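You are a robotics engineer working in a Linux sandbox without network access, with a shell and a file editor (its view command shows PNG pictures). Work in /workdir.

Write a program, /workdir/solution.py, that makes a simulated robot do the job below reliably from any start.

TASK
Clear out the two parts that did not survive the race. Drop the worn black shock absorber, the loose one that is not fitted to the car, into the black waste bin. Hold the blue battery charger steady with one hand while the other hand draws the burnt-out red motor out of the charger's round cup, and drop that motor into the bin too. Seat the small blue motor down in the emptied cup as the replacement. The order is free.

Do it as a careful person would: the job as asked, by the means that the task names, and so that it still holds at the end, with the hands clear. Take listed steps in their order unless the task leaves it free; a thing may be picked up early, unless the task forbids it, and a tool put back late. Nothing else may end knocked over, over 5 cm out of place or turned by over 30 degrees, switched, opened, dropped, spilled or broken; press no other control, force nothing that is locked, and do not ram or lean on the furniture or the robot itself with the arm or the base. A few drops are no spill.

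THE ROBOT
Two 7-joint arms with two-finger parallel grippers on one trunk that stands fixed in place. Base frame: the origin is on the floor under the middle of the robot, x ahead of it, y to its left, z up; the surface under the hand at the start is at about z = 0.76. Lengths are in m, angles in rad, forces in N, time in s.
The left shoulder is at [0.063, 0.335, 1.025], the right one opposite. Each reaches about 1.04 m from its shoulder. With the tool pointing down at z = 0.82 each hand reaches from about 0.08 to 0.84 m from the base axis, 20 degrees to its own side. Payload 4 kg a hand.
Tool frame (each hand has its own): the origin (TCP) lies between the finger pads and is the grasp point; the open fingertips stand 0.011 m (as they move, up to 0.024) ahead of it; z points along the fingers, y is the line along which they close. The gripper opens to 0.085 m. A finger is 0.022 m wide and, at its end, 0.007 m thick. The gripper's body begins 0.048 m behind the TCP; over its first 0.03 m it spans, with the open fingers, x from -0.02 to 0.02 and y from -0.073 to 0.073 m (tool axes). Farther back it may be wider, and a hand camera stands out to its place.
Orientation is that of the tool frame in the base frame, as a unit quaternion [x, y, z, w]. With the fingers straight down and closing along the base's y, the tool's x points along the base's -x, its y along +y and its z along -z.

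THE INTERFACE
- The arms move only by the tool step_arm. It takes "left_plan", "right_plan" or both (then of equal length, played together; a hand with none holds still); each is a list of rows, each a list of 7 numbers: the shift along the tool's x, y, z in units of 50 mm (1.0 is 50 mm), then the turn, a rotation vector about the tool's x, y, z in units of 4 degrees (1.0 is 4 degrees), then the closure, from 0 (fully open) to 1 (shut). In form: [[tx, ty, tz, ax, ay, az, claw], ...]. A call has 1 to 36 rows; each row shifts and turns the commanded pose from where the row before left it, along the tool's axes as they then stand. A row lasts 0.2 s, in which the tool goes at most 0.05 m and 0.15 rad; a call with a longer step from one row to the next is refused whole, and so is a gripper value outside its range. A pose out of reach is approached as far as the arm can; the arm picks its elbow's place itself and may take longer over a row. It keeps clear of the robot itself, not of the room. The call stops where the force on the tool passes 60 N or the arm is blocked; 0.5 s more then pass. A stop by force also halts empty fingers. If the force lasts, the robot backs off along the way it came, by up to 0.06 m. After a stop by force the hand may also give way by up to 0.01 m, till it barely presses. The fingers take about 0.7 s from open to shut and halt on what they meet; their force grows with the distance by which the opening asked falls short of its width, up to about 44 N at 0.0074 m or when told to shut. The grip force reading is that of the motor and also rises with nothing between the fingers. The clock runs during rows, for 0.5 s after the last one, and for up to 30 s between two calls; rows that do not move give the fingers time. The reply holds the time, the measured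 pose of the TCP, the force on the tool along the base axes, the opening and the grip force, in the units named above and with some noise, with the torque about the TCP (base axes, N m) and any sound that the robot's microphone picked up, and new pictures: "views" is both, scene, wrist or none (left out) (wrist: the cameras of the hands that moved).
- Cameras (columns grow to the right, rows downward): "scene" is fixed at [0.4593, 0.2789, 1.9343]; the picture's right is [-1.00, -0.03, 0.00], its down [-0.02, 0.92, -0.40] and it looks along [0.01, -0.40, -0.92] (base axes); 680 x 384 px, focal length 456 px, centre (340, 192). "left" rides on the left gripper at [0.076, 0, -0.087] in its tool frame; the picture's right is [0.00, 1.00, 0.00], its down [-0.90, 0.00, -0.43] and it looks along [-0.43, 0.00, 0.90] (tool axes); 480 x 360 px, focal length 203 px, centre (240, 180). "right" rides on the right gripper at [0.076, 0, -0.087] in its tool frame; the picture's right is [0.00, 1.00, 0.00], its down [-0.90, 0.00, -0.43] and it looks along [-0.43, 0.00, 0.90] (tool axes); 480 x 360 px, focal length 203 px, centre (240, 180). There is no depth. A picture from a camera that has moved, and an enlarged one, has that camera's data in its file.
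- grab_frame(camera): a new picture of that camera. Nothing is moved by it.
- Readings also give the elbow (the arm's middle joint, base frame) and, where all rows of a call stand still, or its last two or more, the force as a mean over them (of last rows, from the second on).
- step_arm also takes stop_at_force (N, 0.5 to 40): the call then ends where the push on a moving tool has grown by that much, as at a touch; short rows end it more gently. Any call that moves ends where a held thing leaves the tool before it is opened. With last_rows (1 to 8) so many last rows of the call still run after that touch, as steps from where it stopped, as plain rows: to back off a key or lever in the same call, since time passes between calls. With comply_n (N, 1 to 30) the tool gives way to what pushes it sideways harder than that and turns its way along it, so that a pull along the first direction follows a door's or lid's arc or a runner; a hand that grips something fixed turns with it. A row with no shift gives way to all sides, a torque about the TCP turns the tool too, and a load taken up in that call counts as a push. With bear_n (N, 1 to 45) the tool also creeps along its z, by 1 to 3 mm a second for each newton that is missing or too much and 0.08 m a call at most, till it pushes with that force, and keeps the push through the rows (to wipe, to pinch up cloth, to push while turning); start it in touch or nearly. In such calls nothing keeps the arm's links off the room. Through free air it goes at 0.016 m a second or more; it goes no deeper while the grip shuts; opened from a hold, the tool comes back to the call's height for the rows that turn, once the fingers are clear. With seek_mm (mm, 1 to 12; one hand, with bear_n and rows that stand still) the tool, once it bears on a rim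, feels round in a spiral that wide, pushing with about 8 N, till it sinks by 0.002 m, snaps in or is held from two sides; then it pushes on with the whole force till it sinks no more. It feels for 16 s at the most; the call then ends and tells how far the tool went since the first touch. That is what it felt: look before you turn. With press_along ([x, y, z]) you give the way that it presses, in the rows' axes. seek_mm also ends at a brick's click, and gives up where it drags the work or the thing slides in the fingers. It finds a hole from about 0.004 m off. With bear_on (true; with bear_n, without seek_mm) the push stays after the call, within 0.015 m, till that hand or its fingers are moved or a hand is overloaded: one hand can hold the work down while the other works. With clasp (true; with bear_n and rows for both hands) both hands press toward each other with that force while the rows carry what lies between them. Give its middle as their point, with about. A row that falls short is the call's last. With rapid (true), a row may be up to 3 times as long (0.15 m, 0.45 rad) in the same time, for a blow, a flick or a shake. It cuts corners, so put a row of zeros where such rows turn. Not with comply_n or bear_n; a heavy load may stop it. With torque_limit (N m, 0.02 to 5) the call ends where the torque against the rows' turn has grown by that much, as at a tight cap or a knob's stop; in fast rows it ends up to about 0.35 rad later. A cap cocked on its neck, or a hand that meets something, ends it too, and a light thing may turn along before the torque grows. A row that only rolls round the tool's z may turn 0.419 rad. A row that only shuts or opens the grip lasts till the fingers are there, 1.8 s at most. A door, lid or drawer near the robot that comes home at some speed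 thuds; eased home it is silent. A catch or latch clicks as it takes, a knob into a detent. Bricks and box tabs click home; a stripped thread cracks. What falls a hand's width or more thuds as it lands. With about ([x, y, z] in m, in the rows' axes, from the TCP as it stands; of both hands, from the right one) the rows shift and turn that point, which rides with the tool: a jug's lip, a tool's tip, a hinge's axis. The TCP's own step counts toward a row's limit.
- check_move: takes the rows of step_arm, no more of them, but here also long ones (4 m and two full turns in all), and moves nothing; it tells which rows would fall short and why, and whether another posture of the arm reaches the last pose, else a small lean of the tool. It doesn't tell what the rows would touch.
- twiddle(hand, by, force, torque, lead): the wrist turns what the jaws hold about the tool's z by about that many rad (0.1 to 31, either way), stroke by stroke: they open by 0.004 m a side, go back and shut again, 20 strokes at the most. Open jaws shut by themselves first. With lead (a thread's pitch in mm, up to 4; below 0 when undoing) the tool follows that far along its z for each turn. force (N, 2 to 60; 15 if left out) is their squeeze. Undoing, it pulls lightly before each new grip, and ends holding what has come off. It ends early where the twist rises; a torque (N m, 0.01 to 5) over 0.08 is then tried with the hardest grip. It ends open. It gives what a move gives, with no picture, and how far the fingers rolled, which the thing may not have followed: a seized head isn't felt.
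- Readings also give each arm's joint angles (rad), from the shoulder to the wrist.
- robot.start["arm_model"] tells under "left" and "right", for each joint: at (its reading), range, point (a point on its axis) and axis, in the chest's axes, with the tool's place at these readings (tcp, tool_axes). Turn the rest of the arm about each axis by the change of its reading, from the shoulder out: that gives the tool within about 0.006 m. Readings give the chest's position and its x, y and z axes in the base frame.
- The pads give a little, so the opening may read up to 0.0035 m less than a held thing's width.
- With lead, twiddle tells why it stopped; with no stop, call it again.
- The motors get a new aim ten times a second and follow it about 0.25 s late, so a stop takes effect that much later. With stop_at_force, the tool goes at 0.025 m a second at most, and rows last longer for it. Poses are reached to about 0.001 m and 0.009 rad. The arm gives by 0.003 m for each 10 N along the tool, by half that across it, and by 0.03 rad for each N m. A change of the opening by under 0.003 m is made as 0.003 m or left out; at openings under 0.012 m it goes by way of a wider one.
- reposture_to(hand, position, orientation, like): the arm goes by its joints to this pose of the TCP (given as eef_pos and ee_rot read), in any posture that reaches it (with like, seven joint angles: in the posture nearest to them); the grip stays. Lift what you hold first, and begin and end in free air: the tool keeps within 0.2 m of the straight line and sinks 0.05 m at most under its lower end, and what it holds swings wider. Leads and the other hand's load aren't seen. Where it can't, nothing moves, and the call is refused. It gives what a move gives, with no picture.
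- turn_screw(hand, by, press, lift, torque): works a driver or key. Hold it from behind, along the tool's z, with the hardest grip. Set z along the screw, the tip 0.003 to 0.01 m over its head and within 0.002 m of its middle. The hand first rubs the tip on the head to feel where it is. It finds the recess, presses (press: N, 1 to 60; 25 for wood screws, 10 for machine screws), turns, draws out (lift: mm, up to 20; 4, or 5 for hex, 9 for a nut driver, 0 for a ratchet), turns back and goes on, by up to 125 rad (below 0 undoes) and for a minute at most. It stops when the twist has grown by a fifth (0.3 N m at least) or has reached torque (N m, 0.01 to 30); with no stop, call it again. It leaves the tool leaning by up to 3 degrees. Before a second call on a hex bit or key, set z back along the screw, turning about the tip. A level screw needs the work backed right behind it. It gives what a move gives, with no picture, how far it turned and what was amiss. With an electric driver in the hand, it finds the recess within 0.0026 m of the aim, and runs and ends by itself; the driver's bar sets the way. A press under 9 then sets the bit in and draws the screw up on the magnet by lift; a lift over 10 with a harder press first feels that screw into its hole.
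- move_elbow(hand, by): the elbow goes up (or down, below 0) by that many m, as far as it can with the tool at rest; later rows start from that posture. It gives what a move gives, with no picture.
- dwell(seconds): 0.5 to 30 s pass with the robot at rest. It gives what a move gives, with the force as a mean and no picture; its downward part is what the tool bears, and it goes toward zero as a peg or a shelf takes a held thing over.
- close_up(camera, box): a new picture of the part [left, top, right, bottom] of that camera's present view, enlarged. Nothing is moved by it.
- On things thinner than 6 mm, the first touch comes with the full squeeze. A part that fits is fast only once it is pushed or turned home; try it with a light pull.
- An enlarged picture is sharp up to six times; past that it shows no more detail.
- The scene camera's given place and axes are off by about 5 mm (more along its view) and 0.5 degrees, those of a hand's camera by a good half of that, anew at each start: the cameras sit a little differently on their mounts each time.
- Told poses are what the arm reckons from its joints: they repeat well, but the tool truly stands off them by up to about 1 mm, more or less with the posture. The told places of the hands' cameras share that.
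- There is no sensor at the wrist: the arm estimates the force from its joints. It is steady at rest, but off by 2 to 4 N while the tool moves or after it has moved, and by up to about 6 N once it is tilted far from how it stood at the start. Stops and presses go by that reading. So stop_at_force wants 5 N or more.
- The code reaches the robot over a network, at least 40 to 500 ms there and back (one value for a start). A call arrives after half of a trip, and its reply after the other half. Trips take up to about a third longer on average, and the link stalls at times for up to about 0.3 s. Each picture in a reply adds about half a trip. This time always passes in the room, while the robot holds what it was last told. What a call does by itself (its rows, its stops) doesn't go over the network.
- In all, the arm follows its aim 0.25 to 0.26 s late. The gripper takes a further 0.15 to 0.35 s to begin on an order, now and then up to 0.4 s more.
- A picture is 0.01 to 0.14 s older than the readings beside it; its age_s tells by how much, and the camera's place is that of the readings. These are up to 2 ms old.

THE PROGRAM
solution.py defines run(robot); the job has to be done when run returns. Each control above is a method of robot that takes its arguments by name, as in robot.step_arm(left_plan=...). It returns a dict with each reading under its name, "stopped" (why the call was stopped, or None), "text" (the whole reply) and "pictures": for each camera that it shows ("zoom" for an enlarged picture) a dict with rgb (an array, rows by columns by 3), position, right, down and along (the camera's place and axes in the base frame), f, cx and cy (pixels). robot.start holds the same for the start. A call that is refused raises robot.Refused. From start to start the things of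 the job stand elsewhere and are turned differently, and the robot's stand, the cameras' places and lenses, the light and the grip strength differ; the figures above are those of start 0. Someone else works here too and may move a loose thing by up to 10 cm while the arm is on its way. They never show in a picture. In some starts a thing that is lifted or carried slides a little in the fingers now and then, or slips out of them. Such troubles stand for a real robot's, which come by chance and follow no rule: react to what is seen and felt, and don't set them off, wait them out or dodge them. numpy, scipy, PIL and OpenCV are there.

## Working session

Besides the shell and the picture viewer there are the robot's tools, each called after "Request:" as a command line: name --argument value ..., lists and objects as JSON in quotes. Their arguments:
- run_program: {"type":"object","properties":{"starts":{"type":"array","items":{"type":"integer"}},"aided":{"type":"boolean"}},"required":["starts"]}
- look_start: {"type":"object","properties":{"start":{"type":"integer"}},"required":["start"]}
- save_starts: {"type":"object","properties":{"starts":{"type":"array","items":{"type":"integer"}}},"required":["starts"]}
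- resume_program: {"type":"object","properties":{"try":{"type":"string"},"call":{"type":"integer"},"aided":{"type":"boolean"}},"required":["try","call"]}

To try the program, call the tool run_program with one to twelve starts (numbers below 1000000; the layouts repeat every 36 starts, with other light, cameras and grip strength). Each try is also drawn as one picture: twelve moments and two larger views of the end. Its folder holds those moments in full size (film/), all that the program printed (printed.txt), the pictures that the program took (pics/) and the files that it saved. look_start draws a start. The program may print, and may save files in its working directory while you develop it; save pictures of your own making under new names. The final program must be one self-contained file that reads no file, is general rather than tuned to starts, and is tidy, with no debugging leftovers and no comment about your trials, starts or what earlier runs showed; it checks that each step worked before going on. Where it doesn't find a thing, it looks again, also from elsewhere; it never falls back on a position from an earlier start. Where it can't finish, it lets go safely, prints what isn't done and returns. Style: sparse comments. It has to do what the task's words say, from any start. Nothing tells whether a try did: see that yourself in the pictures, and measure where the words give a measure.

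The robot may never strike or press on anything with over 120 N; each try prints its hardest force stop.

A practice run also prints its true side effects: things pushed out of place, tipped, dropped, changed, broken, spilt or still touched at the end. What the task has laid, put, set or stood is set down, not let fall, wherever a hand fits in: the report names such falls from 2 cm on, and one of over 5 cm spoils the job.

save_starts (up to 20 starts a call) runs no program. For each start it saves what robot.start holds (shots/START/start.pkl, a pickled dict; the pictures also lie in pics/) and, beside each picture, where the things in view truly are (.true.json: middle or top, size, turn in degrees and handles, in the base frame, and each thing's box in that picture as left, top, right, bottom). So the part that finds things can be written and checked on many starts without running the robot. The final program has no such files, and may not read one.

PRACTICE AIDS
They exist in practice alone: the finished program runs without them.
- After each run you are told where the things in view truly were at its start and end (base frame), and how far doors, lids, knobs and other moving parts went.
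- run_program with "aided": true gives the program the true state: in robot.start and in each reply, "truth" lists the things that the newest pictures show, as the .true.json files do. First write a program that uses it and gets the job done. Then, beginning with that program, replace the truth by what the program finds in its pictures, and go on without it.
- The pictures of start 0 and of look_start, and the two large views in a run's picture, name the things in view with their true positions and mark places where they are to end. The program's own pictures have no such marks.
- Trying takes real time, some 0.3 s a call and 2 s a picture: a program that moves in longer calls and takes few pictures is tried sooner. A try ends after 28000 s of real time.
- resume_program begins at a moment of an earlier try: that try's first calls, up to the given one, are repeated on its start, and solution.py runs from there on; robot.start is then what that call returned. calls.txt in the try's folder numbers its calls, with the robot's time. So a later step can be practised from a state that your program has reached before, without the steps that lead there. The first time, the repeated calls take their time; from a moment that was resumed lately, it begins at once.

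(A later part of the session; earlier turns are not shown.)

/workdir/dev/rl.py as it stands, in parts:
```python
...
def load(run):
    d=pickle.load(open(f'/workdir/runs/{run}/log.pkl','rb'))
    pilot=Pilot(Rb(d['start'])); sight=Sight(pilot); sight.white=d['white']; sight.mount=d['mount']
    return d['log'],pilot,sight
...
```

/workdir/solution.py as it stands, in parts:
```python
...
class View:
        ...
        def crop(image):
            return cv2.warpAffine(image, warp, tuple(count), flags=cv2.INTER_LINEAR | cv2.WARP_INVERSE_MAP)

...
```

View /workdir/runs/072_start911789/film.png

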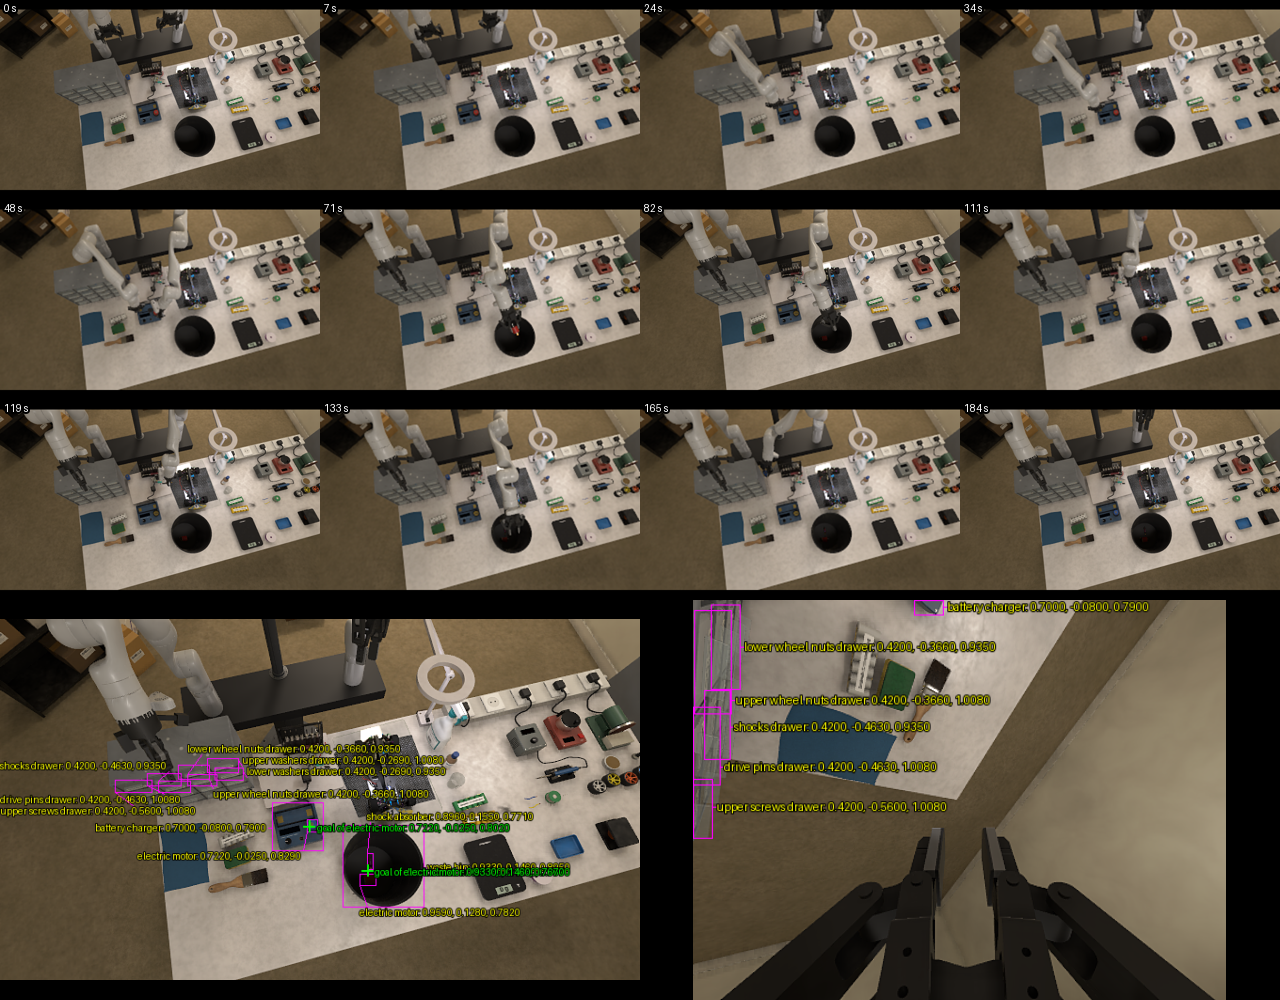

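View /workdir/runs/072_start911749/film.png

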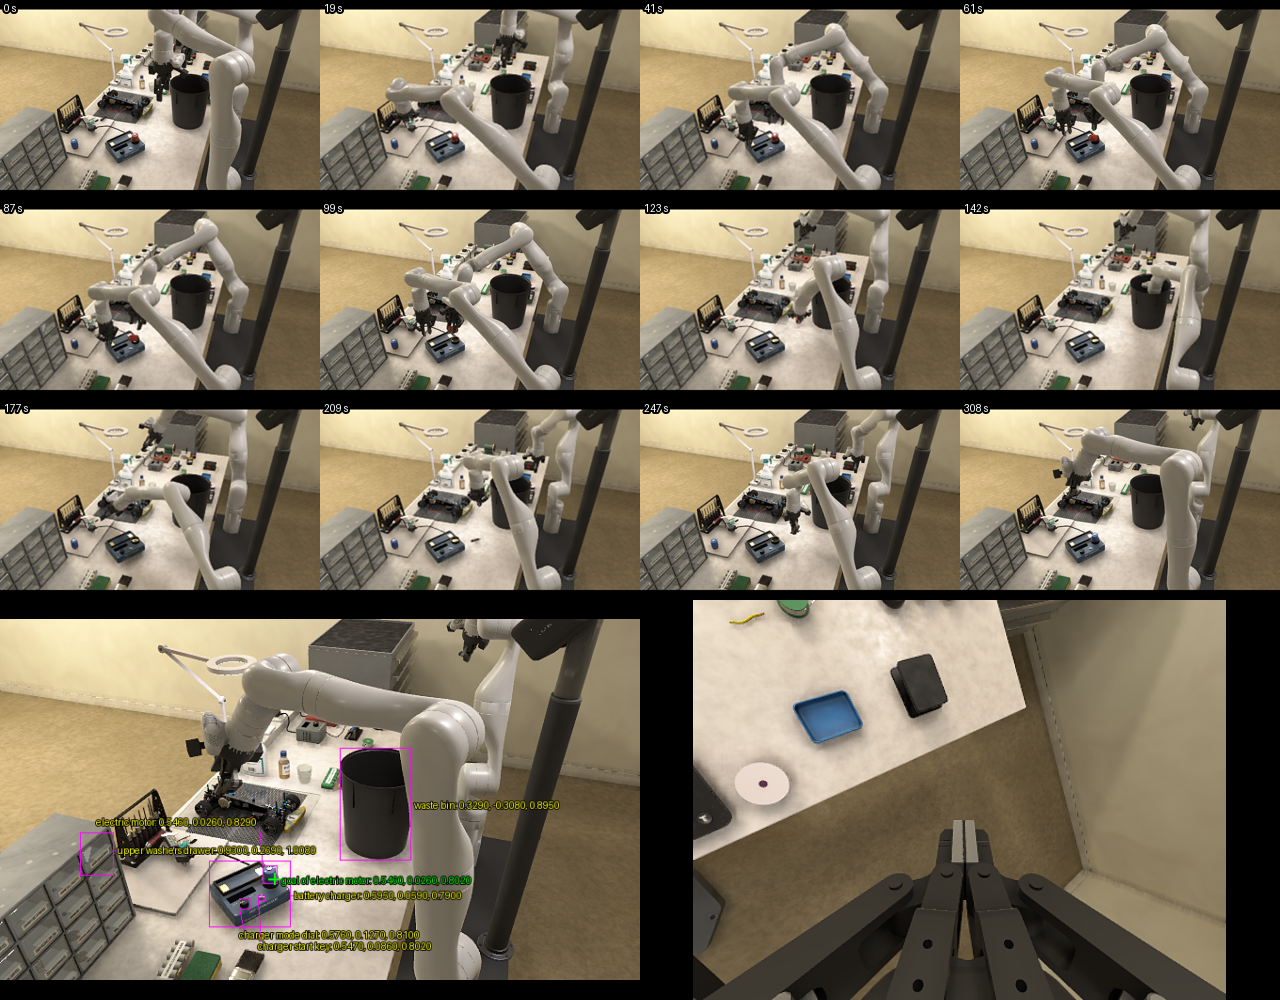

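```bash
cd /workdir/runs; python ../dev/cal.py /workdir/v/y.png 0.93 -0.03 072_start911579; cat 072_start911789/calls.txt | tr '\n' ';'; ls 072_start911789/pics | grep png | tr '\n' ' '
```

```text
1 0.1 s grab_frame;2 0.2 s grab_frame;3 0.6 s grab_frame;4 6.5 s step_arm;5 9.3 s reposture_to;6 9.4 s grab_frame;7 11.5 s reposture_to;8 11.6 s grab_frame;9 11.9 s close_up;10 16.8 s step_arm;11 20.8 s reposture_to;12 23.9 s reposture_to;13 24.7 s step_arm;14 24.7 s grab_frame;15 24.9 s close_up;16 27.3 s step_arm;17 27.4 s grab_frame;18 29.4 s step_arm;19 29.5 s grab_frame;20 31.7 s step_arm;21 33.1 s step_arm;22 34.5 s step_arm;23 36.7 s step_arm;24 40.3 s reposture_to;25 41.1 s step_arm;26 41.2 s grab_frame;27 41.4 s close_up;28 43.1 s step_arm;29 43.2 s grab_frame;30 45.3 s step_arm;31 45.3 s grab_frame;32 47.6 s step_arm;33 49.5 s step_arm;34 51.4 s step_arm;35 56.4 s step_arm;36 57.2 s step_arm;37 58.7 s step_arm;38 58.8 s grab_frame;39 63.1 s reposture_to;40 70.6 s step_arm;41 70.7 s grab_frame;42 75.5 s step_arm;43 76.7 s step_arm;44 77.7 s step_arm;45 79.0 s step_arm;46 79.1 s grab_frame;47 80.8 s step_arm;48 81.6 s grab_frame;49 83.9 s reposture_to;50 85.5 s reposture_to;51 85.6 s grab_frame;52 86.0 s close_up;53 97.3 s step_arm;54 102.3 s reposture_to;55 103.2 s step_arm;56 103.3 s grab_frame;57 103.4 s close_up;58 110.6 s step_arm;59 110.7 s grab_frame;60 112.7 s step_arm;61 112.8 s grab_frame;62 115.0 s step_arm;63 116.8 s step_arm;64 118.6 s step_arm;65 118.6 s grab_frame;66 125.4 s step_arm;67 125.4 s grab_frame;68 129.2 s step_arm;69 130.6 s step_arm;70 131.5 s step_arm;71 132.7 s step_arm;72 132.8 s grab_frame;73 134.2 s step_arm;74 139.0 s step_arm;75 148.2 s reposture_to;76 151.7 s reposture_to;77 153.1 s reposture_to;78 153.9 s step_arm;79 154.0 s grab_frame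;80 154.1 s close_up;81 156.8 s step_arm;82 156.9 s grab_frame;83 158.9 s step_arm;84 159.0 s grab_frame;85 161.2 s step_arm;86 163.3 s step_arm;87 165.1 s step_arm;88 171.4 s step_arm;89 171.5 s grab_frame;90 171.6 s close_up;91 171.9 s close_up;92 173.0 s step_arm;93 176.0 s step_arm;94 177.4 s step_arm;95 178.9 s step_arm;96 179.0 s grab_frame;97 179.2 s close_up;98 179.3 s close_up;99 182.5 s reposture_to;100 184.4 s reposture_to;000_left.png 000_right.png 000_scene.png 001_scene.png 002_left.png 003_right.png 007_left.png 009_left.png 011_zoom.png 018_right.png 019_zoom.png 021_right.png 024_right.png 033_left.png 034_zoom.png 036_left.png 038_left.png 047_scene.png 051_left.png 057_left.png 059_scene.png 062_left.png 063_zoom.png 069_left.png 070_zoom.png 073_left.png 075_left.png 080_scene.png 083_left.png 089_left.png 097_left.png 098_zoom.png 101_left.png 103_left.png 109_left.png 110_zoom.png 111_zoom.png 117_left.png 118_zoom.png 119_zoom.png 
```

```bash
cd /workdir/runs/072_start911789; ls film; python - <<'E'
from PIL import Image
import glob
fs=sorted(glob.glob('film/*.png'))
print(Image.open(fs[0]).size)
ims=[]
for f in [fs[4],fs[5],'pics/047_scene.png',fs[6],'pics/059_scene.png',fs[7],fs[9],fs[10]]:
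    im=Image.open(f).convert('RGB'); W,H=im.size
    ims.append(im.crop((int(W*.45),int(H*.35),int(W*.75),int(H*.9))).resize((440,455),Image.LANCZOS))
s=Image.new('RGB',(1760,455*2+360))
for i,im in enumerate(ims): s.paste(im,(i%4*440,i//4*455))
for i,f in enumerate(['051_left','057_left','083_left','089_left']):
    s.paste(Image.open('pics/'+f+'.png').convert('RGB').point(lambda v:int(255*(v/255)**0.6)).resize((440,330)),(i*440,910))
s.save('/workdir/v/z.png')
E
cd /workdir; grep -n "def " solution.py | sed -n 1,200p
```

```text
00_0s.png
01_7s.png
02_24s.png
03_34s.png
04_48s.png
05_71s.png
06_82s.png
07_111s.png
08_119s.png
09_133s.png
10_165s.png
11_184s.png
(640, 400)
52:def unit(v):
56:def turn(axis, angle):
60:def heading(angle):
64:def leaning(azimuth, tilt, roll=0.0):
69:def upright(x, y, z, yaw=0.0):
74:def yaw_of(pose):
78:def placed(pose, xy):
82:def local(pose, points):
86:def ramp(x, zero, one):
90:def grid(*ranges):
94:def within(rect, xy, margin=0.0):
99:def box(pose, x0, x1, y0, y1, top, bottom=0.7):
104:def post(xy, radius, top, bottom=0.7):
108:def distance_to(solids, points):
123:def board_of(bench):
127:def bench_solids(pose):
136:def bin_solids(pose):
140:def bin_wall_solids(pose):
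144:def charger_solids(pose):
150:def motor_solids(pose):
160:def shock_solids(pose):
169:def tip_reach(width):
174:def hand_balls(width):
193:    def __init__(self, model, chest, axes):
202:    def forward(self, q):
214:    def inverse(self, q, position, rotation, rounds, damping=1e-5):
227:    def postures(self, position, rotation, swivels=(-0.8, 0.0, 0.8)):
256:    def follow(self, q, positions, rotations):
266:    def slack(self, q):
270:    def body(self, q, balls):
281:def angle_about(axis, a, b):
286:def gap_between(centres, radii, other, other_radii):
309:def other(hand):
313:def between(p0, r0, p1, r1, shares):
322:def joint_line(a, b):
329:    def __init__(self, robot):
341:    def pose(self, hand):
344:    def joints(self, hand):
347:    def width(self, hand):
350:    def force(self, hand):
353:    def balls(self, hand):
356:    def body(self, hand, q=None):
359:    def clearance(self, hand, q, solids, balls=None, both=None):
370:    def call(self, tool, **arguments):
379:    def rows(self, hand, positions, rotations, **options):
395:    def glide(self, hand, stations, pace=0.03, **options):
407:    def shift(self, hand, by, pace=0.03, **options):
410:    def stay(self, hand, count=1, **options):
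413:    def grip(self, hand, width, rise=0.0):
419:    def bear(self, hand, force, count=4, **options):
423:    def route(self, hand, goal, solids, both):
456:    def swing(self, hand, a, b, depth=0):
475:    def travel(self, hand, goal, solids, then=()):
491:    def make_way(self, hand, swept, solids):
498:    def park(self, hand, solids, mate=None):
523:def drum(kind, radius, z0, z1, centre=(0.0, 0.0), top_radius=None):
528:def slab(kind, x0, x1, y0, y1, z0, z1=None):
532:def joined(*parts):
536:def motor_looks(colour):
567:def middle_of(name):
571:def sort_colours(colour):
594:def lattice(step, count):
599:def fill(image, polygon, value):
603:def sample(image, pixels):
607:def rings(centres, radii):
620:    def __init__(self, picture, white, centres, radii):
635:    def bench_colour(self, colour):
643:    def project(self, points):
647:    def on_level(self, pixel, z):
651:    def outlines(self, name, pose):
660:    def likeness(self, name, pose):
674:        def crop(image):
691:    def edges(self, name, pose, reach):
729:    def fit(self, name, pose, give, axes=np.eye(3), reach=0.005):
734:        def moved(x):
738:        def misses(x):
755:    def contrast(self, darker, lighter):
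761:    def rim_near(self, point):
773:    def bench_error(self, bench):
784:    def blobs(self, kind, z):
792:def likeness(views, name, pose):
797:def polish(views, name, pose, step, swing=0.0, shares=(1, 0.5, 0.25)):
812:def overlay(views, name, z, level, cell, yaws, most=3):
838:def rests(name, level):
840:    def tipped(tilt, count):
849:def pointing(axis):
853:def best_first(found):
857:def mount_error(view, tool, width):
878:def disc(size):
882:def thinned(spots):
888:def strands(spots):
903:    def __init__(self, pilot):
913:    def solids(self, without=()):
918:    def ground(self, point):
924:    def cup(self):
927:    def in_cup(self, name):
933:    def in_bin(self, point, margin):
936:    def board_edge(self):
948:    def note(self, name, pose):
958:    def view(self, camera, picture, load=True):
968:    def look(self, camera):
977:    def zoom(self, camera, view, name, pose, load=True):
985:    def orient(self):
1006:    def may_lie(self, view, point):
1012:    def candidates(self, views, name):
1033:    def settle(self, view, name, pose):
1055:    def in_sight(self, view, name):
1061:    def forget(self, name):
1065:    def detect(self, name, hand, view):
1067:        def guesses():
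1084:    def near_known(self, view, name):
1087:    def has_moved(self, name, hand):
1093:    def review(self, view, but):
1106:    def note_clutter(self, view):
1124:    def note_cord(self, view, light, free, solids):
1138:    def over_open_bench(self, view, points, solids, seam=0.0):
1147:    def inspect(self, name, hand):
1155:    def search(self, name):
1176:    def need(self, name):
1180:    def look_down_on(self, point):
1206:    def follow_charger(self):
1215:    def follow_bin(self, camera):
1222:    def in_hand(self, hand, name, grasp, view):
1241:def tip_drop(rotation, width):
1247:def closing_room(position, rotation, widest, narrowest, solids):
1255:def camera_under(rotation):
1259:def motor_grips(pose):
1274:def shock_grips(pose, solids):
1293:def end_grips(name, pose, solids):
1309:    def __init__(self, hand, index, position, rotation, width, trail, merit):
1318:    def __init__(self, robot):
1324:    def snag(self, position, rotation, balls):
1331:    def reaches(self, hand, position, rotation, width, merit, solids, onward=UP * LIFT, most=40):
1366:    def is_at(self, reach):
1370:    def come_to(self, reach):
1378:    def close_in(self, name, plan):
1403:    def pinch(self, name, reach, thinnest, thickest, rise=0.0):
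1422:    def back_out(self, reach, rise=0.0):
1432:    def take(self, name, reach):
1449:    def opening(self):
1452:    def set_grasp(self, grasp):
1458:    def let_go(self):
1462:    def check_hold(self, stopped=None):
1474:    def fall_risk(self, points):
1487:    def carry(self, position, rotation, merit):
1541:    def hover(self, position, rotation, merit):
1550:    def release(self, way):
1557:    def put_down(self):
1582:    def drop_poses(self):
1590:    def bin_merit(self, hand):
1599:    def lower_into_bin(self, lowest):
1621:    def throw_away(self):
1645:    def grip_reaches(self, name, hand, styles=None, most=40):
1668:    def waste_reaches(self, name, hands, most=20):
1677:    def push_reaches(self, hands):
1694:    def push_out(self):
1710:    def pick_up(self, name, plan):
1712:        def any_grip(hands):
1726:    def hold_reaches(self, hand):
1739:    def paired_holds(self, hands):
1758:    def draw_red(self):
1773:    def discard(self, name):
1789:    def blue_reaches(self, hands):
1800:    def lower_into_cup(self):
1804:        def over_cup(gap):
1809:        def height():
1831:    def seat_blue(self):
1854:    def cup_is_free(self):
1859:    def free_hands(self):
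1873:    def work(self, undone):
1905:def run(robot):
```

View /workdir/v/z.png

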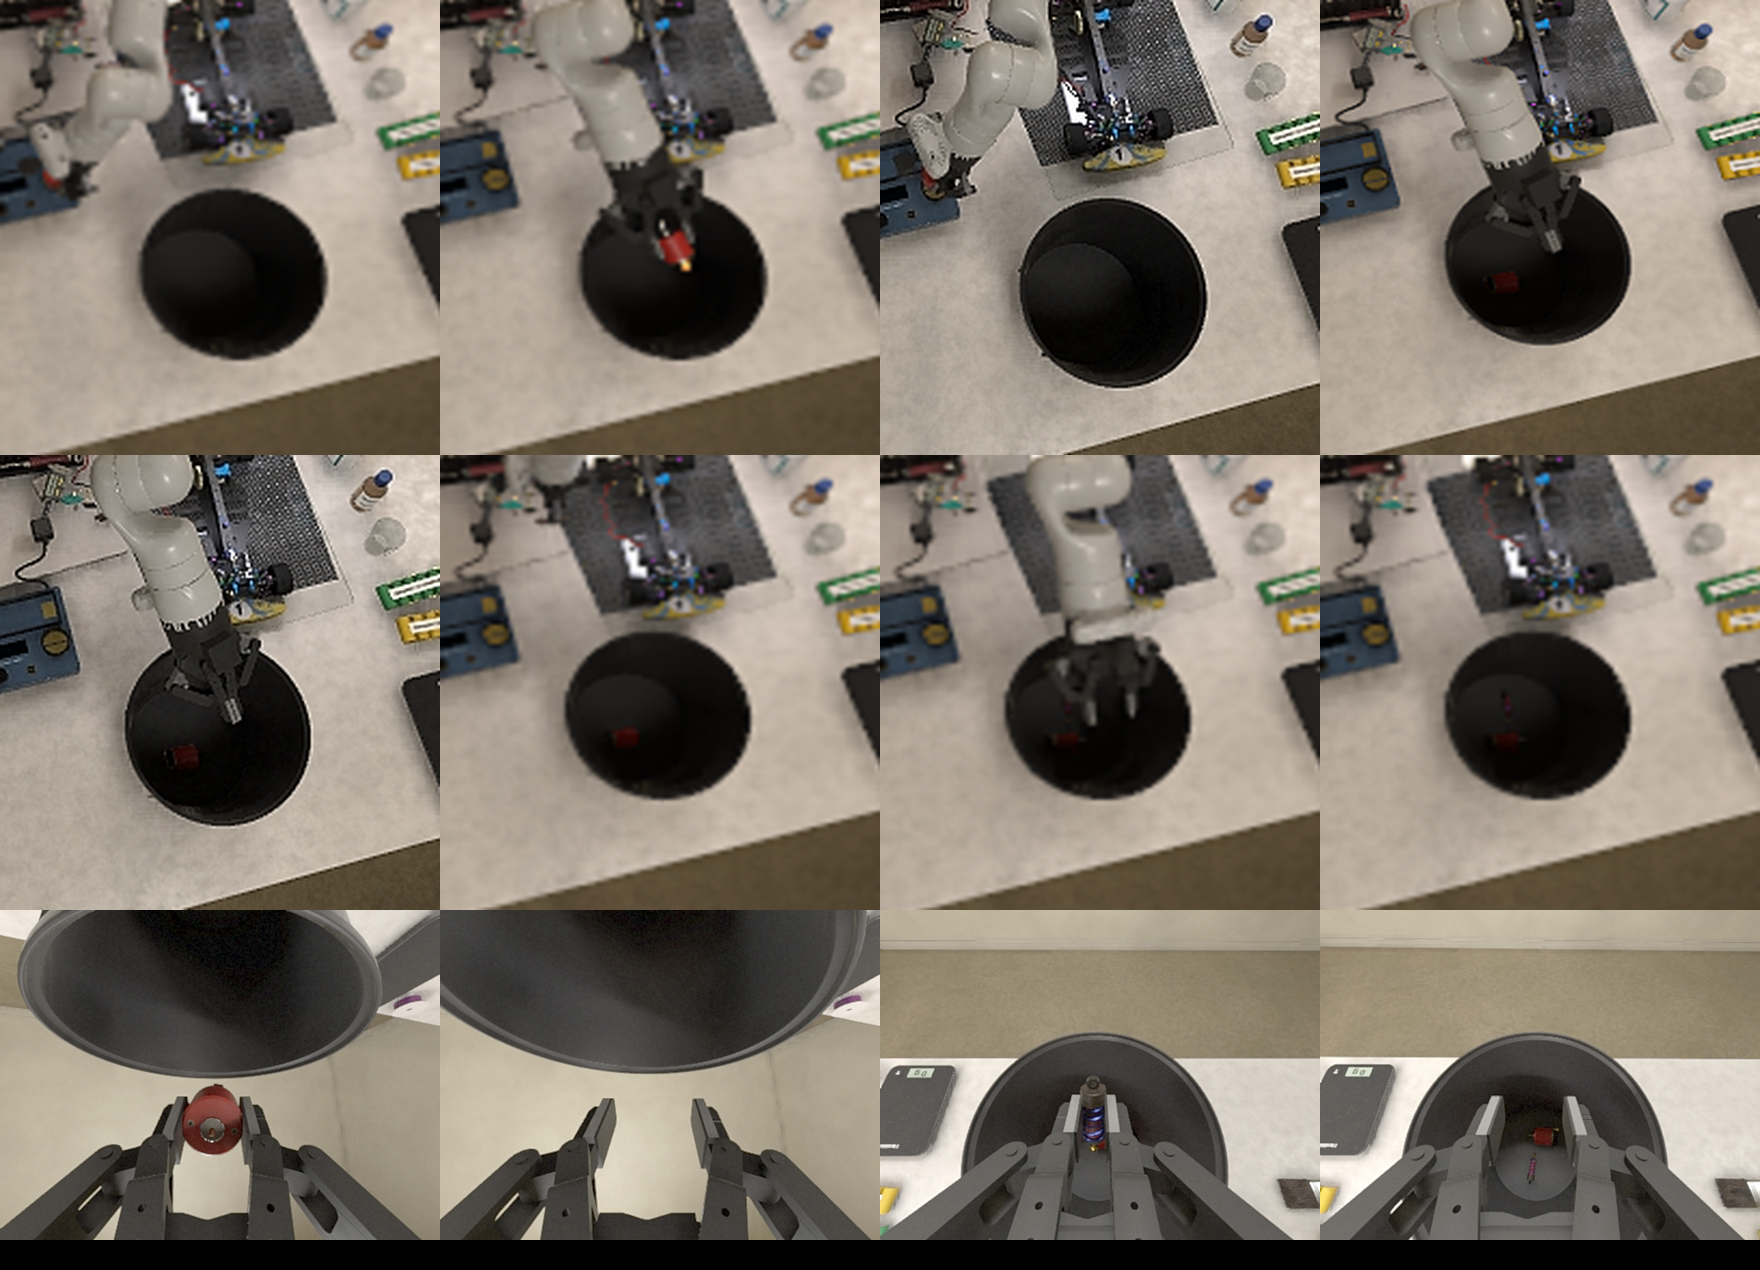

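```bash
cd /workdir; sed -n 1,50p solution.py; sed -n 120,190p solution.py; sed -n 1200,1260p solution.py; sed -n 1470,1645p solution.py
```

```text
"""Bins the worn shock absorber and the red motor, and seats the blue motor in the charger's cup."""
import contextlib
import itertools

import cv2
import numpy as np
from scipy.sparse.csgraph import connected_components, dijkstra
from scipy.spatial.transform import Rotation

HANDS = ("left", "right")
UP = np.array([0.0, 0.0, 1.0])
TABLE_Z, BOARD_Z, PLATE_Z = 0.76, 0.773, 0.765
OPEN = 0.085
CAMERA = np.array([0.076, 0.0, -0.087])
NAMES = {"red": "red motor", "blue": "blue motor", "shock": "shock absorber", "bin": "waste bin",
         "charger": "charger", "bench": "bench"}

BIN_RADIUS, BIN_FOOT_RADIUS, BIN_TOP = 0.12, 0.097, 1.03
MOTOR_RADIUS, MOTOR_CAN, MOTOR_SHAFT = 0.018, 0.05, 0.066
SHOCK_RADIUS, SHOCK_LENGTH = 0.008, 0.061

# The charger, in its own frame.
DECK_Z, CUP_FLOOR_Z, CUP_RIM_Z, TRAY_RIM_Z = 0.8, 0.802, 0.82, 0.812
DECK = (-0.085, 0.085, -0.075, 0.075)
CUP, DIAL, KEY = np.array([[0.055, -0.022], [-0.045, -0.055], [0.005, -0.056]])
TRAY_WALLS = ((-0.075, 0.075, 0.008, 0.012), (-0.075, 0.075, 0.064, 0.068),
              (-0.075, -0.071, 0.008, 0.068), (0.071, 0.075, 0.008, 0.068))

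# The bench, from the middle of its pit board. Solids are (x0, x1, y0, y1, top).
TABLE = (-0.71, 0.13, -1.5, 0.585)
BOARD, PLATE, BOARD_YAW = (-0.13, 0.13, -0.164, 0.164), (-0.333, 0.1, -0.515, -0.182), 0.038
# The ends of each edge of the dark mat under the car, and the direction of its lighter side.
MAT_EDGES = np.array([[(-0.255, -0.1785), (-0.11, -0.17), (0, 1)], [(-0.11, -0.17), (0.02, -0.1682), (0, 1)],
                      [(-0.2668, -0.184), (-0.268, -0.21), (-1, 0)], [(0.0342, -0.184), (0.0342, -0.24), (1, 0)]])
CALIPER = ((-0.005, 0.06, -0.11, -0.03, 0.812), (-0.04, 0.0, -0.052, -0.022, 0.806), (-0.069, -0.04, -0.035, -0.011, 0.806))
FIXTURES = (
    (-0.046, 0.126, 0.191, 0.596, 1.06),  # drawer cabinet
    (0.054, 0.128, -0.136, 0.042, 0.83), (0.07, 0.112, -0.136, 0.042, 0.95),  # tool stand
    (-0.032, 0.015, -0.136, -0.07, 0.78),  # small parts
    (-0.275, -0.205, -0.43, -0.24, 0.826), (-0.012, 0.06, -0.452, -0.262, 0.826),  # car
    (-0.315, 0.065, -0.39, -0.28, 0.864), (-0.21, 0.0, -0.42, -0.25, 0.79),
    (-0.075, 0.04, -0.63, -0.57, 1.03), (-0.158, -0.112, -0.63, -0.585, 0.872),  # bottles
    (-0.25, -0.19, -0.632, -0.572, 0.82), (-0.41, -0.29, -0.72, -0.568, 0.784),  # cup, packs
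    (-0.68, -0.465, -0.718, -0.548, 0.785), (-0.7, 0.13, -1.5, -0.74, 0.9),  # scale, far tools
    (-0.335, -0.195, 0.222, 0.365, 0.793), (-0.425, -0.36, 0.195, 0.428, 0.777),  # sponge, brush
    (-0.365, -0.115, 0.405, 0.59, 0.764),  # cloth
)
LAMP_RING = (-0.068, -0.446, 0.11, 1.225, 1.265)
LAMP_ARM = ((0.06, -0.56, 0.77), (0.088, -0.601, 1.056), (0.2, -0.471, 1.27), (0.03, -0.455, 1.25))

    return nearest


def board_of(bench):
    return bench[0], bench[1] @ turn(UP, BOARD_YAW)


def bench_solids(pose):
    board = np.add(BOARD, [-0.002, 0.002, -0.002, 0.002])
    solids = [box(pose, *TABLE, TABLE_Z), box(board_of(pose), *board, BOARD_Z), box(board_of(pose), *PLATE, PLATE_Z)]
    solids.append(post(placed(pose, LAMP_RING[:2]), LAMP_RING[2], LAMP_RING[4], LAMP_RING[3]))
    for a, b in itertools.pairwise(np.array(LAMP_ARM)):
        solids += [post(placed(pose, p[:2]), 0.03, p[2] + 0.03, p[2] - 0.03) for p in np.linspace(a, b, 6)[1:]]
    return solids


def bin_solids(pose):
    return [post(pose[0], BIN_RADIUS + 0.004, BIN_TOP, 0.88), post(pose[0], 0.112, 0.88, 0.82), post(pose[0], 0.104, 0.82)]


def bin_wall_solids(pose):
    return [post(pose[0], -0.117, BIN_TOP + 0.005, 0.97), post(pose[0], -0.112, 0.97, 0.9), post(pose[0], -0.106, 0.9)]


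def charger_solids(pose):
    return [box(pose, *DECK, DECK_Z), *(box(pose, *wall, TRAY_RIM_Z) for wall in TRAY_WALLS),
            post(placed(pose, CUP), 0.024, CUP_RIM_Z), post(placed(pose, DIAL), 0.014, 0.82),
            post(placed(pose, KEY), 0.012, 0.81)]


def motor_solids(pose):
    base, axis = pose[0], pose[1][:, 2]
    if axis[2] > 0.95:
        return [post(base, MOTOR_RADIUS, base[2] + MOTOR_CAN), post(base, 0.005, base[2] + MOTOR_SHAFT)]
    level, run = upright(*base, np.arctan2(axis[1], axis[0])), np.hypot(*axis[:2])
    top = base[2] + MOTOR_RADIUS * run + max(0, axis[2]) * MOTOR_CAN
    return [box(level, 0, MOTOR_CAN * run, -MOTOR_RADIUS, MOTOR_RADIUS, top - 0.008),
            box(level, 0, MOTOR_CAN * run, -0.012, 0.012, top)]


def shock_solids(pose):
    return [post(pose[0] + pose[1][:, 2] * along, radius, pose[0][2] + radius) for along, radius in
            ((-0.027, 0.003), (-0.016, 0.008), (-0.008, 0.007), (0, 0.007), (0.008, 0.007), (0.014, 0.007), (0.027, 0.003))]


SOLIDS = {"bench": bench_solids, "bin": bin_solids, "charger": charger_solids,
          "red": motor_solids, "blue": motor_solids, "shock": shock_solids}


def tip_reach(width):
    """How far the fingertips stand ahead of the TCP at this opening."""
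    return np.sqrt(0.0575 ** 2 - (0.037 - (OPEN - width) / 2) ** 2) - 0.033


def hand_balls(width):
    """The hand as balls (x, y, z, radius, wanted clearance) in the tool frame."""
    half, tip, swing = width / 2, tip_reach(width), 0.8 * (1 - width / OPEN)
    knuckle = np.array([0.0306 + 0.0315 * np.cos(swing), -0.092 + 0.0315 * np.sin(swing)])
    joint = np.array([half + 0.024, tip - 0.052])
    finger = [(x, half + 0.004, tip - back, 0.004, 0.0) for x in (-0.007, 0.007) for back in (0.004, 0.014)]
    finger += [(x, half + 0.007, tip - 0.028, 0.008, 0.002) for x in (-0.005, 0.005)]
    finger += [(0, half + 0.011, tip - 0.046, 0.014, 0.003), (0, 0.02, -0.072, 0.025, 0.004)]
    finger += [(0, *p, 0.011, 0.004) for p in (joint, (joint + knuckle) / 2, knuckle)]
    balls = finger + [(x, -y, z, r, c) for x, y, z, r, c in finger]
    balls += [(0, 0, z, 0.042, 0.008) for z in (-0.127, -0.165, -0.2, -0.235, -0.27)]
    balls += [(-0.04, 0, -0.102, 0.025, 0.006), (0.081, 0, -0.101, 0.022, 0.006)]
    balls += [(0.064, y, -0.156, 0.021, 0.008) for y in (-0.03, 0, 0.03)]
    return np.array(balls)


class Arm:
                pilot.travel(hand, q, solids + self.cord)
            except NoWay:
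                continue
            return hand
        return None

    def follow_charger(self):
        """Follows the charger in the scene camera, if it has been moved."""
        view, was = self.look("scene"), self.known["charger"]
        here, _ = polish([view], "charger", was, 0.004, shares=(1,))
        score, pose = self.candidates([view], "charger")[0]
        if (view.likeness("charger", was)[1] > 0.4 and score > max(here + 0.15, 1.3 * self.SURE["charger"])
                and 0.02 < np.linalg.norm(pose[0] - was[0]) < 0.13):
            self.note("charger", pose)

    def follow_bin(self, camera):
        """Makes sure of the bin, if the camera shows its rim; the scene camera is only good for large shifts."""
        rim = self.look(camera).rim_near(self.known["bin"][0])
        if rim is not None and (camera in HANDS or not self.in_bin(rim, BIN_RADIUS - 0.035)):
            self.note("bin", upright(*rim[:2], TABLE_Z))
        return rim is not None

    def in_hand(self, hand, name, grasp, view):
        """The held motor's pose in the tool frame, as the hand's camera sees it now."""
        p, r = self.pilot.pose(hand)
        pose = (p + r @ grasp[0], r @ grasp[1])
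        near = self.zoom(hand, view, name, pose, load=False)
        fits = []
        for tilt, slide in itertools.product((None, -0.4, -0.2, 0.0, 0.2, 0.4), (0.0, 0.009, 0.018)):
            swing = turn(r[:, 1], tilt or 0.0)
            fit = near.fit(name, (p + swing @ (pose[0] - p) - UP * slide, swing @ pose[1]),
                           [0.005, 0.001, 0.005, 0, 0 if tilt is None else 0.2, 0], r)
            support = near.likeness(name, fit)[0] + 0.2 * np.log(1 + len(near.edges(name, fit, 2)[0]))
            fits.append((support + 0.1 * (tilt is None) - 3 * slide, fit))
        fit = best_first(fits)[0][1]
        return ((fit[0] - p) @ r, r.T @ fit[1]) if near.likeness(name, fit)[0] > 0.3 else grasp


STAND_OFF, LIFT, PUSH = 0.075, 0.06, 0.1


def tip_drop(rotation, width):
    """How far the lowest corner of the fingertips lies under the TCP."""
    return (-rotation[..., 2, 2] * tip_reach(width) + 0.011 * np.abs(rotation[..., 2, 0])
            + (width / 2 + 0.005) * np.abs(rotation[..., 2, 1]))


def closing_room(position, rotation, widest, narrowest, solids):
    """How near the fingertips come to the solids while they close."""
    width, x, side, y, back = grid(np.linspace(widest, narrowest, 4), [-0.011, 0, 0.011], [-1, 1], [0, 0.007], [0, 0.006])
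    corners = np.c_[x, side * (width / 2 + y), tip_reach(width) - back]
    near = [solid for solid in solids if distance_to([solid], position[:1]).min(initial=1) < 0.15]
    return distance_to(near, position[:, None] + corners @ rotation.transpose(0, 2, 1)).min(1)


def camera_under(rotation):
    return rotation[:, 2, 0] < -0.1


def motor_grips(pose):
    """Tool poses that grip the can near its top, and the style of each: its tilt, roll and depth on the motor."""
            raise Upset(f"the {NAMES[name]} slipped out of the fingers")
        if stopped:
            raise Trouble(f"the {hand} arm was stopped: {stopped}")

    def fall_risk(self, points):
        """Cost per metre of carrying the thing here: a fall is worse from high up, on other things or near an edge."""
        sight = self.sight
        spots = np.concatenate([points[..., :2], 0 * points[..., :1] + 0.79], -1)
        tall = [solid for solid in sight.solids(("bin",)) + sight.cord if solid[7] > 0.78]
        crowded = ramp(distance_to(tall, spots), 0.09, 0.02)
        crowded = np.maximum(crowded, ~within(TABLE, local(sight.known["bench"], points), -0.1))
        crowded = crowded + 3 * ramp(distance_to([post(lump, 0.0, 0.8) for lump in sight.lumps], spots), 0.12, 0.05)
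        risk = 0.5 + (points[..., 2] - TABLE_Z) * (6 + 30 * crowded)
        if self.held == "blue":
            return risk + 50 * (sight.in_bin(points, -0.03) & (points[..., 2] > BIN_TOP))
        return np.where(sight.in_bin(points, 0.025), 0.5, risk)

    def carry(self, position, rotation, merit):
        """Carries the held thing to one of the tool poses, low and over open bench where it can. Returns which."""
        pilot, hand, solids = self.pilot, self.hand, self.sight.solids()
        arm, random = pilot.arms[hand], pilot.random
        q, index = arm.postures(position, rotation, (-1.0, -0.5, 0.0, 0.5, 1.0))
        room = pilot.clearance(hand, q, solids) if len(q) else np.empty(0)
        good = (room > 0) & (arm.slack(q) > 0.12)
        if not good.any():
            raise NoWay(f"the {hand} hand cannot bring the {NAMES[self.held]} there")
        score = (merit[index] + 30 * np.minimum(room, 0.03) + 2 * np.minimum(arm.slack(q), 0.4))[good]
        q, index = q[good], index[good]
        p0, r0 = pilot.aim[hand]
        twist = Rotation.from_matrix(r0.T @ rotation[index]).as_rotvec()
        odds = np.exp(2 * (score - 0.5 * np.linalg.norm(twist, axis=1)))
        count = 500
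        pick = random.choice(len(q), count, p=odds / odds.sum())
        p3, r3 = position[index[pick]], rotation[index[pick]]
        spread = 0.3 * np.linalg.norm((p3 - p0)[:, :2], axis=1, keepdims=True)
        p1 = p0 + (p3 - p0) * random.uniform(0, 0.9, (count, 1))
        p1[:, :2] += random.normal(size=(count, 2)) * spread * random.uniform(0, 1, (count, 1))
        p1[:, 2] = p0[2] + random.exponential(0.03, count)
        p2 = p1.copy()
        p2[:, 2] = np.maximum(p1[:, 2], p3[:, 2])
        shares = np.sort(random.uniform(0, 1, (count, 2)))
        r1, r2 = (r0 @ Rotation.from_rotvec(twist[pick] * shares[:, k, None]).as_matrix() for k in (0, 1))
        stations = [(np.tile(p0, (count, 1)), np.tile(r0, (count, 1, 1))), (p1, r1), (p2, r2), (p3, r3)]
        legs = [between(*a, *b, np.arange(1, 15) / 14) for a, b in itertools.pairwise(stations)]
        path, turned = (np.concatenate(part, 1) for part in zip(*legs))
        trail, good = arm.follow(np.tile(pilot.joints(hand), (count, 1)), path, turned)
        room = pilot.clearance(hand, trail, solids)
        travelled = np.linalg.norm(path - p0, axis=2)
        good &= (room > np.minimum(pilot.clearance(hand, pilot.joints(hand), solids) - 0.002 + 0.2 * travelled, 0)).all(1)
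        good &= arm.slack(trail[:, 3:]).min(1) > 0.06
        steps = np.linalg.norm(np.diff(path, axis=1), axis=2)
        worth = (merit[index[pick]] + 2 * np.minimum(arm.slack(trail[:, -1]), 0.4) + 20 * np.minimum(room[:, -1], 0.03)
                 + 40 * np.minimum(room + 0.3 * np.maximum(0, 0.1 - travelled), 0.025).min(1)
                 - (steps * self.fall_risk(path[:, 1:])).sum(1) - 0.2 * np.linalg.norm(twist[pick], axis=1)
                 - 150 * (steps * self.snag(path[:, 1:], turned[:, 1:], pilot.balls(hand))).sum(1))
        if good.any():
            k = np.flatnonzero(good)[np.argmax(worth[good])]
            pilot.make_way(other(hand), trail[k], solids)
            self.check_hold()
            self.check_hold(pilot.glide(hand, [(p[k], r[k]) for p, r in stations[1:]], 0.035))
            return index[pick[k]]
        k = np.argmax(score - 0.2 * np.linalg.norm(q - pilot.joints(hand), axis=1))
        try:
            pilot.travel(hand, q[k], solids + self.sight.cord)
        except Trouble:
            pilot.stay(hand, 4)
            raise
        finally:
            self.check_hold()
        return index[k]

    def hover(self, position, rotation, merit):
        """Carries the held thing to just over one of these poses of its own. Returns the hand's way down to it."""
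        turned = rotation @ self.grasp[1].T
        ways = self.reaches(self.hand, position - turned @ self.grasp[0], turned, self.opening(), merit,
                            self.sight.solids(), most=72)
        if not ways:
            raise NoWay(f"the {self.hand} hand cannot set the {NAMES[self.held]} down there")
        return ways[self.carry(*(np.array(part) for part in zip(*((w.position + UP * LIFT, w.rotation, w.merit) for w in ways))))]

    def release(self, way):
        """Opens the fingers round the thing where it stands, and backs out."""
        (p, r), name = self.pilot.pose(self.hand), self.held
        self.sight.note(name, (p + r @ self.grasp[0], r @ self.grasp[1]))
        self.let_go()
        self.back_out(way)

    def put_down(self):
        """Sets the held thing on open bench that both hands reach: upright if it can, or else pointing at the robot."""
        sight, pilot = self.sight, self.pilot
        spots = np.transpose(grid(np.arange(0.3, 0.85, 0.03), np.arange(-0.45, 0.46, 0.03), [0.79]))
        levels = np.array([[sight.ground(spot + off) for off in 0.05 * heading(np.arange(8) * np.pi / 4)] for spot in spots])
        room = distance_to([solid for solid in sight.solids() if solid[7] > 0.775] + sight.cord, spots)
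        good = (np.ptp(levels, axis=1) == 0) & (room > 0.05) & within(TABLE, local(sight.known["bench"], spots), -0.1)
        worth = (15 * np.minimum(room, 0.12) - 4 * np.linalg.norm(spots[:, :2] - [0.55, 0], axis=1)
                 - 2 * np.linalg.norm(spots - pilot.aim[self.hand][0], axis=1))
        best = [k for k in np.argsort(-worth) if good[k]][:60:2]
        rests = [(np.eye(3), 0.0, 2.0)] if self.held != "shock" else []
        if not rests or self.rest[2, 2] < 0.3:
            rests.append((self.rest, SHOCK_RADIUS if self.held == "shock" else MOTOR_RADIUS, 0.0))
        spot, yaw, rest = grid(np.array(best, int), np.radians(np.arange(0, 360, 15)), np.arange(len(rests)))
        rotation, height, bonus = (np.array(part)[rest] for part in zip(*rests))
        rotation = turn(UP, yaw) @ rotation
        way = self.hover(np.c_[spots[spot, :2], levels[spot, 0] + height], rotation, worth[spot] + bonus - rotation[:, 0, 2])
        pilot.shift(self.hand, -UP * (LIFT + 0.006), 0.015, stop_at_force=6)
        self.check_hold()
        self.release(way)


class Job(Handler):
    """The task's three steps."""

    def drop_poses(self):
        """Tool poses over the bin, and the merit of each: the steeper the hand, the deeper it gets in."""
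        tilts = np.radians([0, 15, 30, 45, 50, 55, 60, 65, 75, 90])
        azimuth, tilt, roll, inward = grid(np.radians(np.arange(-180, 180, 15)), tilts, [0, np.pi], [0, 0.025, 0.05])
        position = np.r_[self.sight.known["bin"][0][:2], BIN_TOP + 0.07] - heading(azimuth) * inward[:, None]
        merit = -25 * inward - 3 * np.maximum(tilt - 0.15, 0) - 6 * np.maximum(tilt - 0.9, 0)
        return position, leaning(azimuth, tilt, roll), merit

    def bin_merit(self, hand):
        """How well this hand gets over the bin; minus infinity if it does not."""
        position, rotation, merit = self.drop_poses()
        q, index = self.pilot.arms[hand].postures(position, rotation, (0.0,))
        if not len(q):
            return -np.inf
        good = (self.pilot.arms[hand].slack(q) > 0.15) & (self.pilot.clearance(hand, q, self.sight.solids(), both=False) > 0.005)
        return 0.5 * merit[index[good]].max(initial=-np.inf)

    def lower_into_bin(self, lowest):
        """Goes as deep into the bin as the hand has room, for a short fall; it first turns upright where that helps."""
        pilot, hand, pose = self.pilot, self.hand, self.sight.known["bin"]
        (p, r), arm = pilot.aim[hand], pilot.arms[hand]
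        solids = self.sight.solids(("bin",)) + bin_wall_solids(pose)
        dx, dy, z = grid(np.arange(-0.04, 0.041, 0.01), np.arange(-0.04, 0.041, 0.01), np.arange(lowest, p[2], 0.02))
        goals, shares = np.c_[pose[0][0] + dx, pose[0][1] + dy, z], np.arange(1, 11) / 10
        start, found = np.tile(pilot.joints(hand), (len(z), 1)), []
        lean = Rotation.align_vectors([-UP], [r[:, 2]])[0].as_rotvec()
        for share in (0, 0.5, 1) if np.linalg.norm(lean) > 0.3 else (0,):
            turned = turn(lean, share) @ r
            legs = between(p + 0 * goals, r, p, turned, shares[1::2]), between(p, turned, goals, turned, shares)
            trail, good = arm.follow(start, *(np.concatenate(part, 1) for part in zip(*legs)))
            room = np.minimum(pilot.clearance(hand, trail, solids, both=True).min(1),
                              pilot.clearance(hand, trail, solids, hand_balls(self.opening())).min(1))
            good &= (room > 0) & (arm.slack(trail).min(1) > 0.05)
            merit = 5 * np.minimum(room, 0.012) - z - 1.2 * np.hypot(dx, dy) - 0.03 * share
            found += [(merit[k], goals[k], turned) for k in np.flatnonzero(good)]
        if found:
            _, goal, turned = best_first(found)[0]
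            self.check_hold(pilot.glide(hand, [(p, turned), (goal, turned)]))

    def throw_away(self):
        pilot, sight, hand = self.pilot, self.sight, self.hand
        sight.follow_bin("scene")
        for _ in range(4):
            self.carry(*self.drop_poses())
            sure = sight.follow_bin(hand)
            if not sure:
                sight.follow_bin("scene")
            if sight.in_bin(pilot.pose(hand)[0], 0.055):
                break
        else:
            raise Trouble("the hand does not get over the bin")
        above = pilot.aim[hand][0]
        try:
            self.lower_into_bin(BIN_TOP - 0.01 if not sure else 0.95 if self.held == "shock" else 0.85)
            pilot.grip(hand, self.opening())
            self.let_go()
            pilot.stay(hand, 2)
        finally:
            pilot.glide(hand, [(above, pilot.aim[hand][1])])
        sight.follow_bin(hand)  # the fall may have shifted it
        if pilot.grip(hand, 0) > 0.003:
            raise Trouble("something is still between the fingers")

    def grip_reaches(self, name, hand, styles=None, most=40):
```

```bash
cd /workdir/runs/072_start911789; for f in 051_left 057_left 083_left 089_left; do cat pics/$f.json; echo; done; ls /workdir/dev; cat /workdir/dev/build.sh
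```

```text
{"position": [0.8007, 0.1218, 1.0972], "right": [-0.258, 0.9662, 0.0021], "down": [0.2448, 0.0632, 0.9675], "along": [0.9346, 0.2501, -0.2528], "f": 202.8, "cx": 240.0, "cy": 180.0, "age_s": 0.038}
{"position": [0.8002, 0.1214, 1.0983], "right": [-0.2574, 0.9663, 0.002], "down": [0.2456, 0.0634, 0.9673], "along": [0.9346, 0.2494, -0.2536], "f": 202.8, "cx": 240.0, "cy": 180.0, "age_s": 0.042}
{"position": [0.91, 0.1449, 1.2143], "right": [-0.0052, -1.0, -0.0051], "down": [-0.908, 0.0068, -0.4191], "along": [0.4191, 0.0025, -0.908], "f": 202.8, "cx": 240.0, "cy": 180.0, "age_s": 0.043}
{"position": [0.9112, 0.147, 1.2142], "right": [-0.0041, -1.0, 0.0028], "down": [-0.9099, 0.0026, -0.415], "along": [0.415, -0.0043, -0.9098], "f": 202.8, "cx": 240.0, "cy": 180.0, "age_s": 0.042}
aided.py
allfake.sh
base0.py
binviews.py
brief.sh
build.sh
c1.py
cal.py
carve.py
clean.py
cord1.py
cord2.py
cord3.py
cord4.py
cord5.py
ed.py
exp.py
exp_cal.py
exp_cord.py
exp_dump.py
exp_end.py
exp_far.py
exp_grip.py
fake.py
final_036.py
final_044.py
final_052.py
final_066.py
final_068.py
final_072.py
geo.py
gr.py
grid.py
harness.py
kin0.py
logs.py
mont.py
old
p1_model.py
p2_pilot.py
p3_vision.py
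p3b_sight.py
p4_job.py
q1.py
q10.py
q11.py
q12.py
q13.py
q14.py
q15.py
q16.py
q17.py
q18.py
q19.py
q2.py
q20.py
q21.py
q22.py
q23.py
q24.py
q25.py
q3.py
q30.py
q31.py
q32.py
q33.py
q34.py
q4.py
q5.py
q6.py
q7.py
q8.py
q9.py
rl.py
sheet.py
skews.py
spot.py
t1.py
t2.py
tops.py
vt.py
vt1.py
vt2.py
vt3.py
vt4.py
vt5.py
vt6.py
vt7.py
vt8.py
vt9.py
watch.py
x1.py
#!/bin/bash
cd /workdir
cat dev/p1_model.py dev/p2_pilot.py dev/p3_vision.py dev/p3b_sight.py dev/p4_job.py > dev/clean.py
if [ "$1" = final ]; then cp dev/clean.py solution.py; else cat dev/clean.py dev/harness.py > solution.py; fi
python -m py_compile solution.py && wc -l dev/clean.py; rm -rf __pycache__
```

```bash
cd /workdir/runs; cat > ../dev/binshift.py <<'E'
"""Bin shift per run, from the first and last film frames (dark blob matched by its outline)."""
import sys, glob, json, numpy as np, cv2
from scipy.optimize import minimize
out=[]
for d in sys.argv[1:]:
    fs=sorted(glob.glob(d+'/film/*.png'))
    if len(fs)<12: continue
    # hand pictures over the bin: same pose before and after the drop
    hs=[f for f in sorted(glob.glob(d+'/pics/*.json')) if 'zoom' not in f and 'scene' not in f and 'true' not in f][4:]
    for a,b in zip(hs,hs[1:]):
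        ja,jb=json.load(open(a)),json.load(open(b))
        if np.linalg.norm(np.subtract(ja['position'],jb['position']))>0.008 or ja['position'][2]<1.05: continue
        A,B=(cv2.imread(x.replace('.json','.png')) for x in (a,b))
        hsv=cv2.cvtColor(A,cv2.COLOR_BGR2HSV)[130:270,200:280]
        red=(((hsv[...,0]<8)|(hsv[...,0]>172))&(hsv[...,1]>120)&(hsv[...,2]>40)).mean()
        al,dn=np.array(ja['along']),np.array(ja['down'])
        z=0.9*al-0.43*dn; x=-0.43*al-0.9*dn
        if red>0.05: out.append((d,a,b,np.degrees(np.arccos(np.clip(-z[2],-1,1))),x[2]))
for o in out: 
    if o[3]>25: print(o[0],o[1].split('/')[-1],o[2].split('/')[-1],'tilt %.0f xz %.2f'%o[3:])
print(len(out))
E
python ../dev/binshift.py 0[3-7]*_start* | tail -40
```

```text
037_start195200 048_left.json 054_left.json tilt 75 xz 0.96
037_start217997 051_left.json 057_left.json tilt 60 xz 0.87
043_start3608 047_left.json 053_left.json tilt 60 xz 0.86
043_start3617 050_left.json 056_left.json tilt 50 xz 0.76
043_start3644 048_left.json 054_left.json tilt 55 xz 0.82
043_start3653 054_left.json 060_left.json tilt 50 xz -0.76
043_start3680 047_left.json 052_left.json tilt 65 xz 0.90
043_start3689 050_left.json 056_left.json tilt 50 xz -0.76
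043_start3716 053_left.json 059_left.json tilt 55 xz 0.82
043_start3725 052_left.json 058_left.json tilt 55 xz 0.82
043_start3752 048_left.json 054_left.json tilt 55 xz 0.82
043_start3788 048_left.json 054_left.json tilt 60 xz 0.86
047_start660464 049_left.json 055_left.json tilt 55 xz 0.82
047_start679157 050_left.json 056_left.json tilt 55 xz 0.82
047_start704081 083_right.json 089_right.json tilt 30 xz -0.49
054_start732464 048_left.json 054_left.json tilt 60 xz 0.87
054_start751157 050_left.json 056_left.json tilt 55 xz 0.82
065_start900008 052_left.json 058_left.json tilt 50 xz 0.76
066_start910232 055_left.json 061_left.json tilt 55 xz 0.82
072_start911789 051_left.json 057_left.json tilt 50 xz -0.76
135
```

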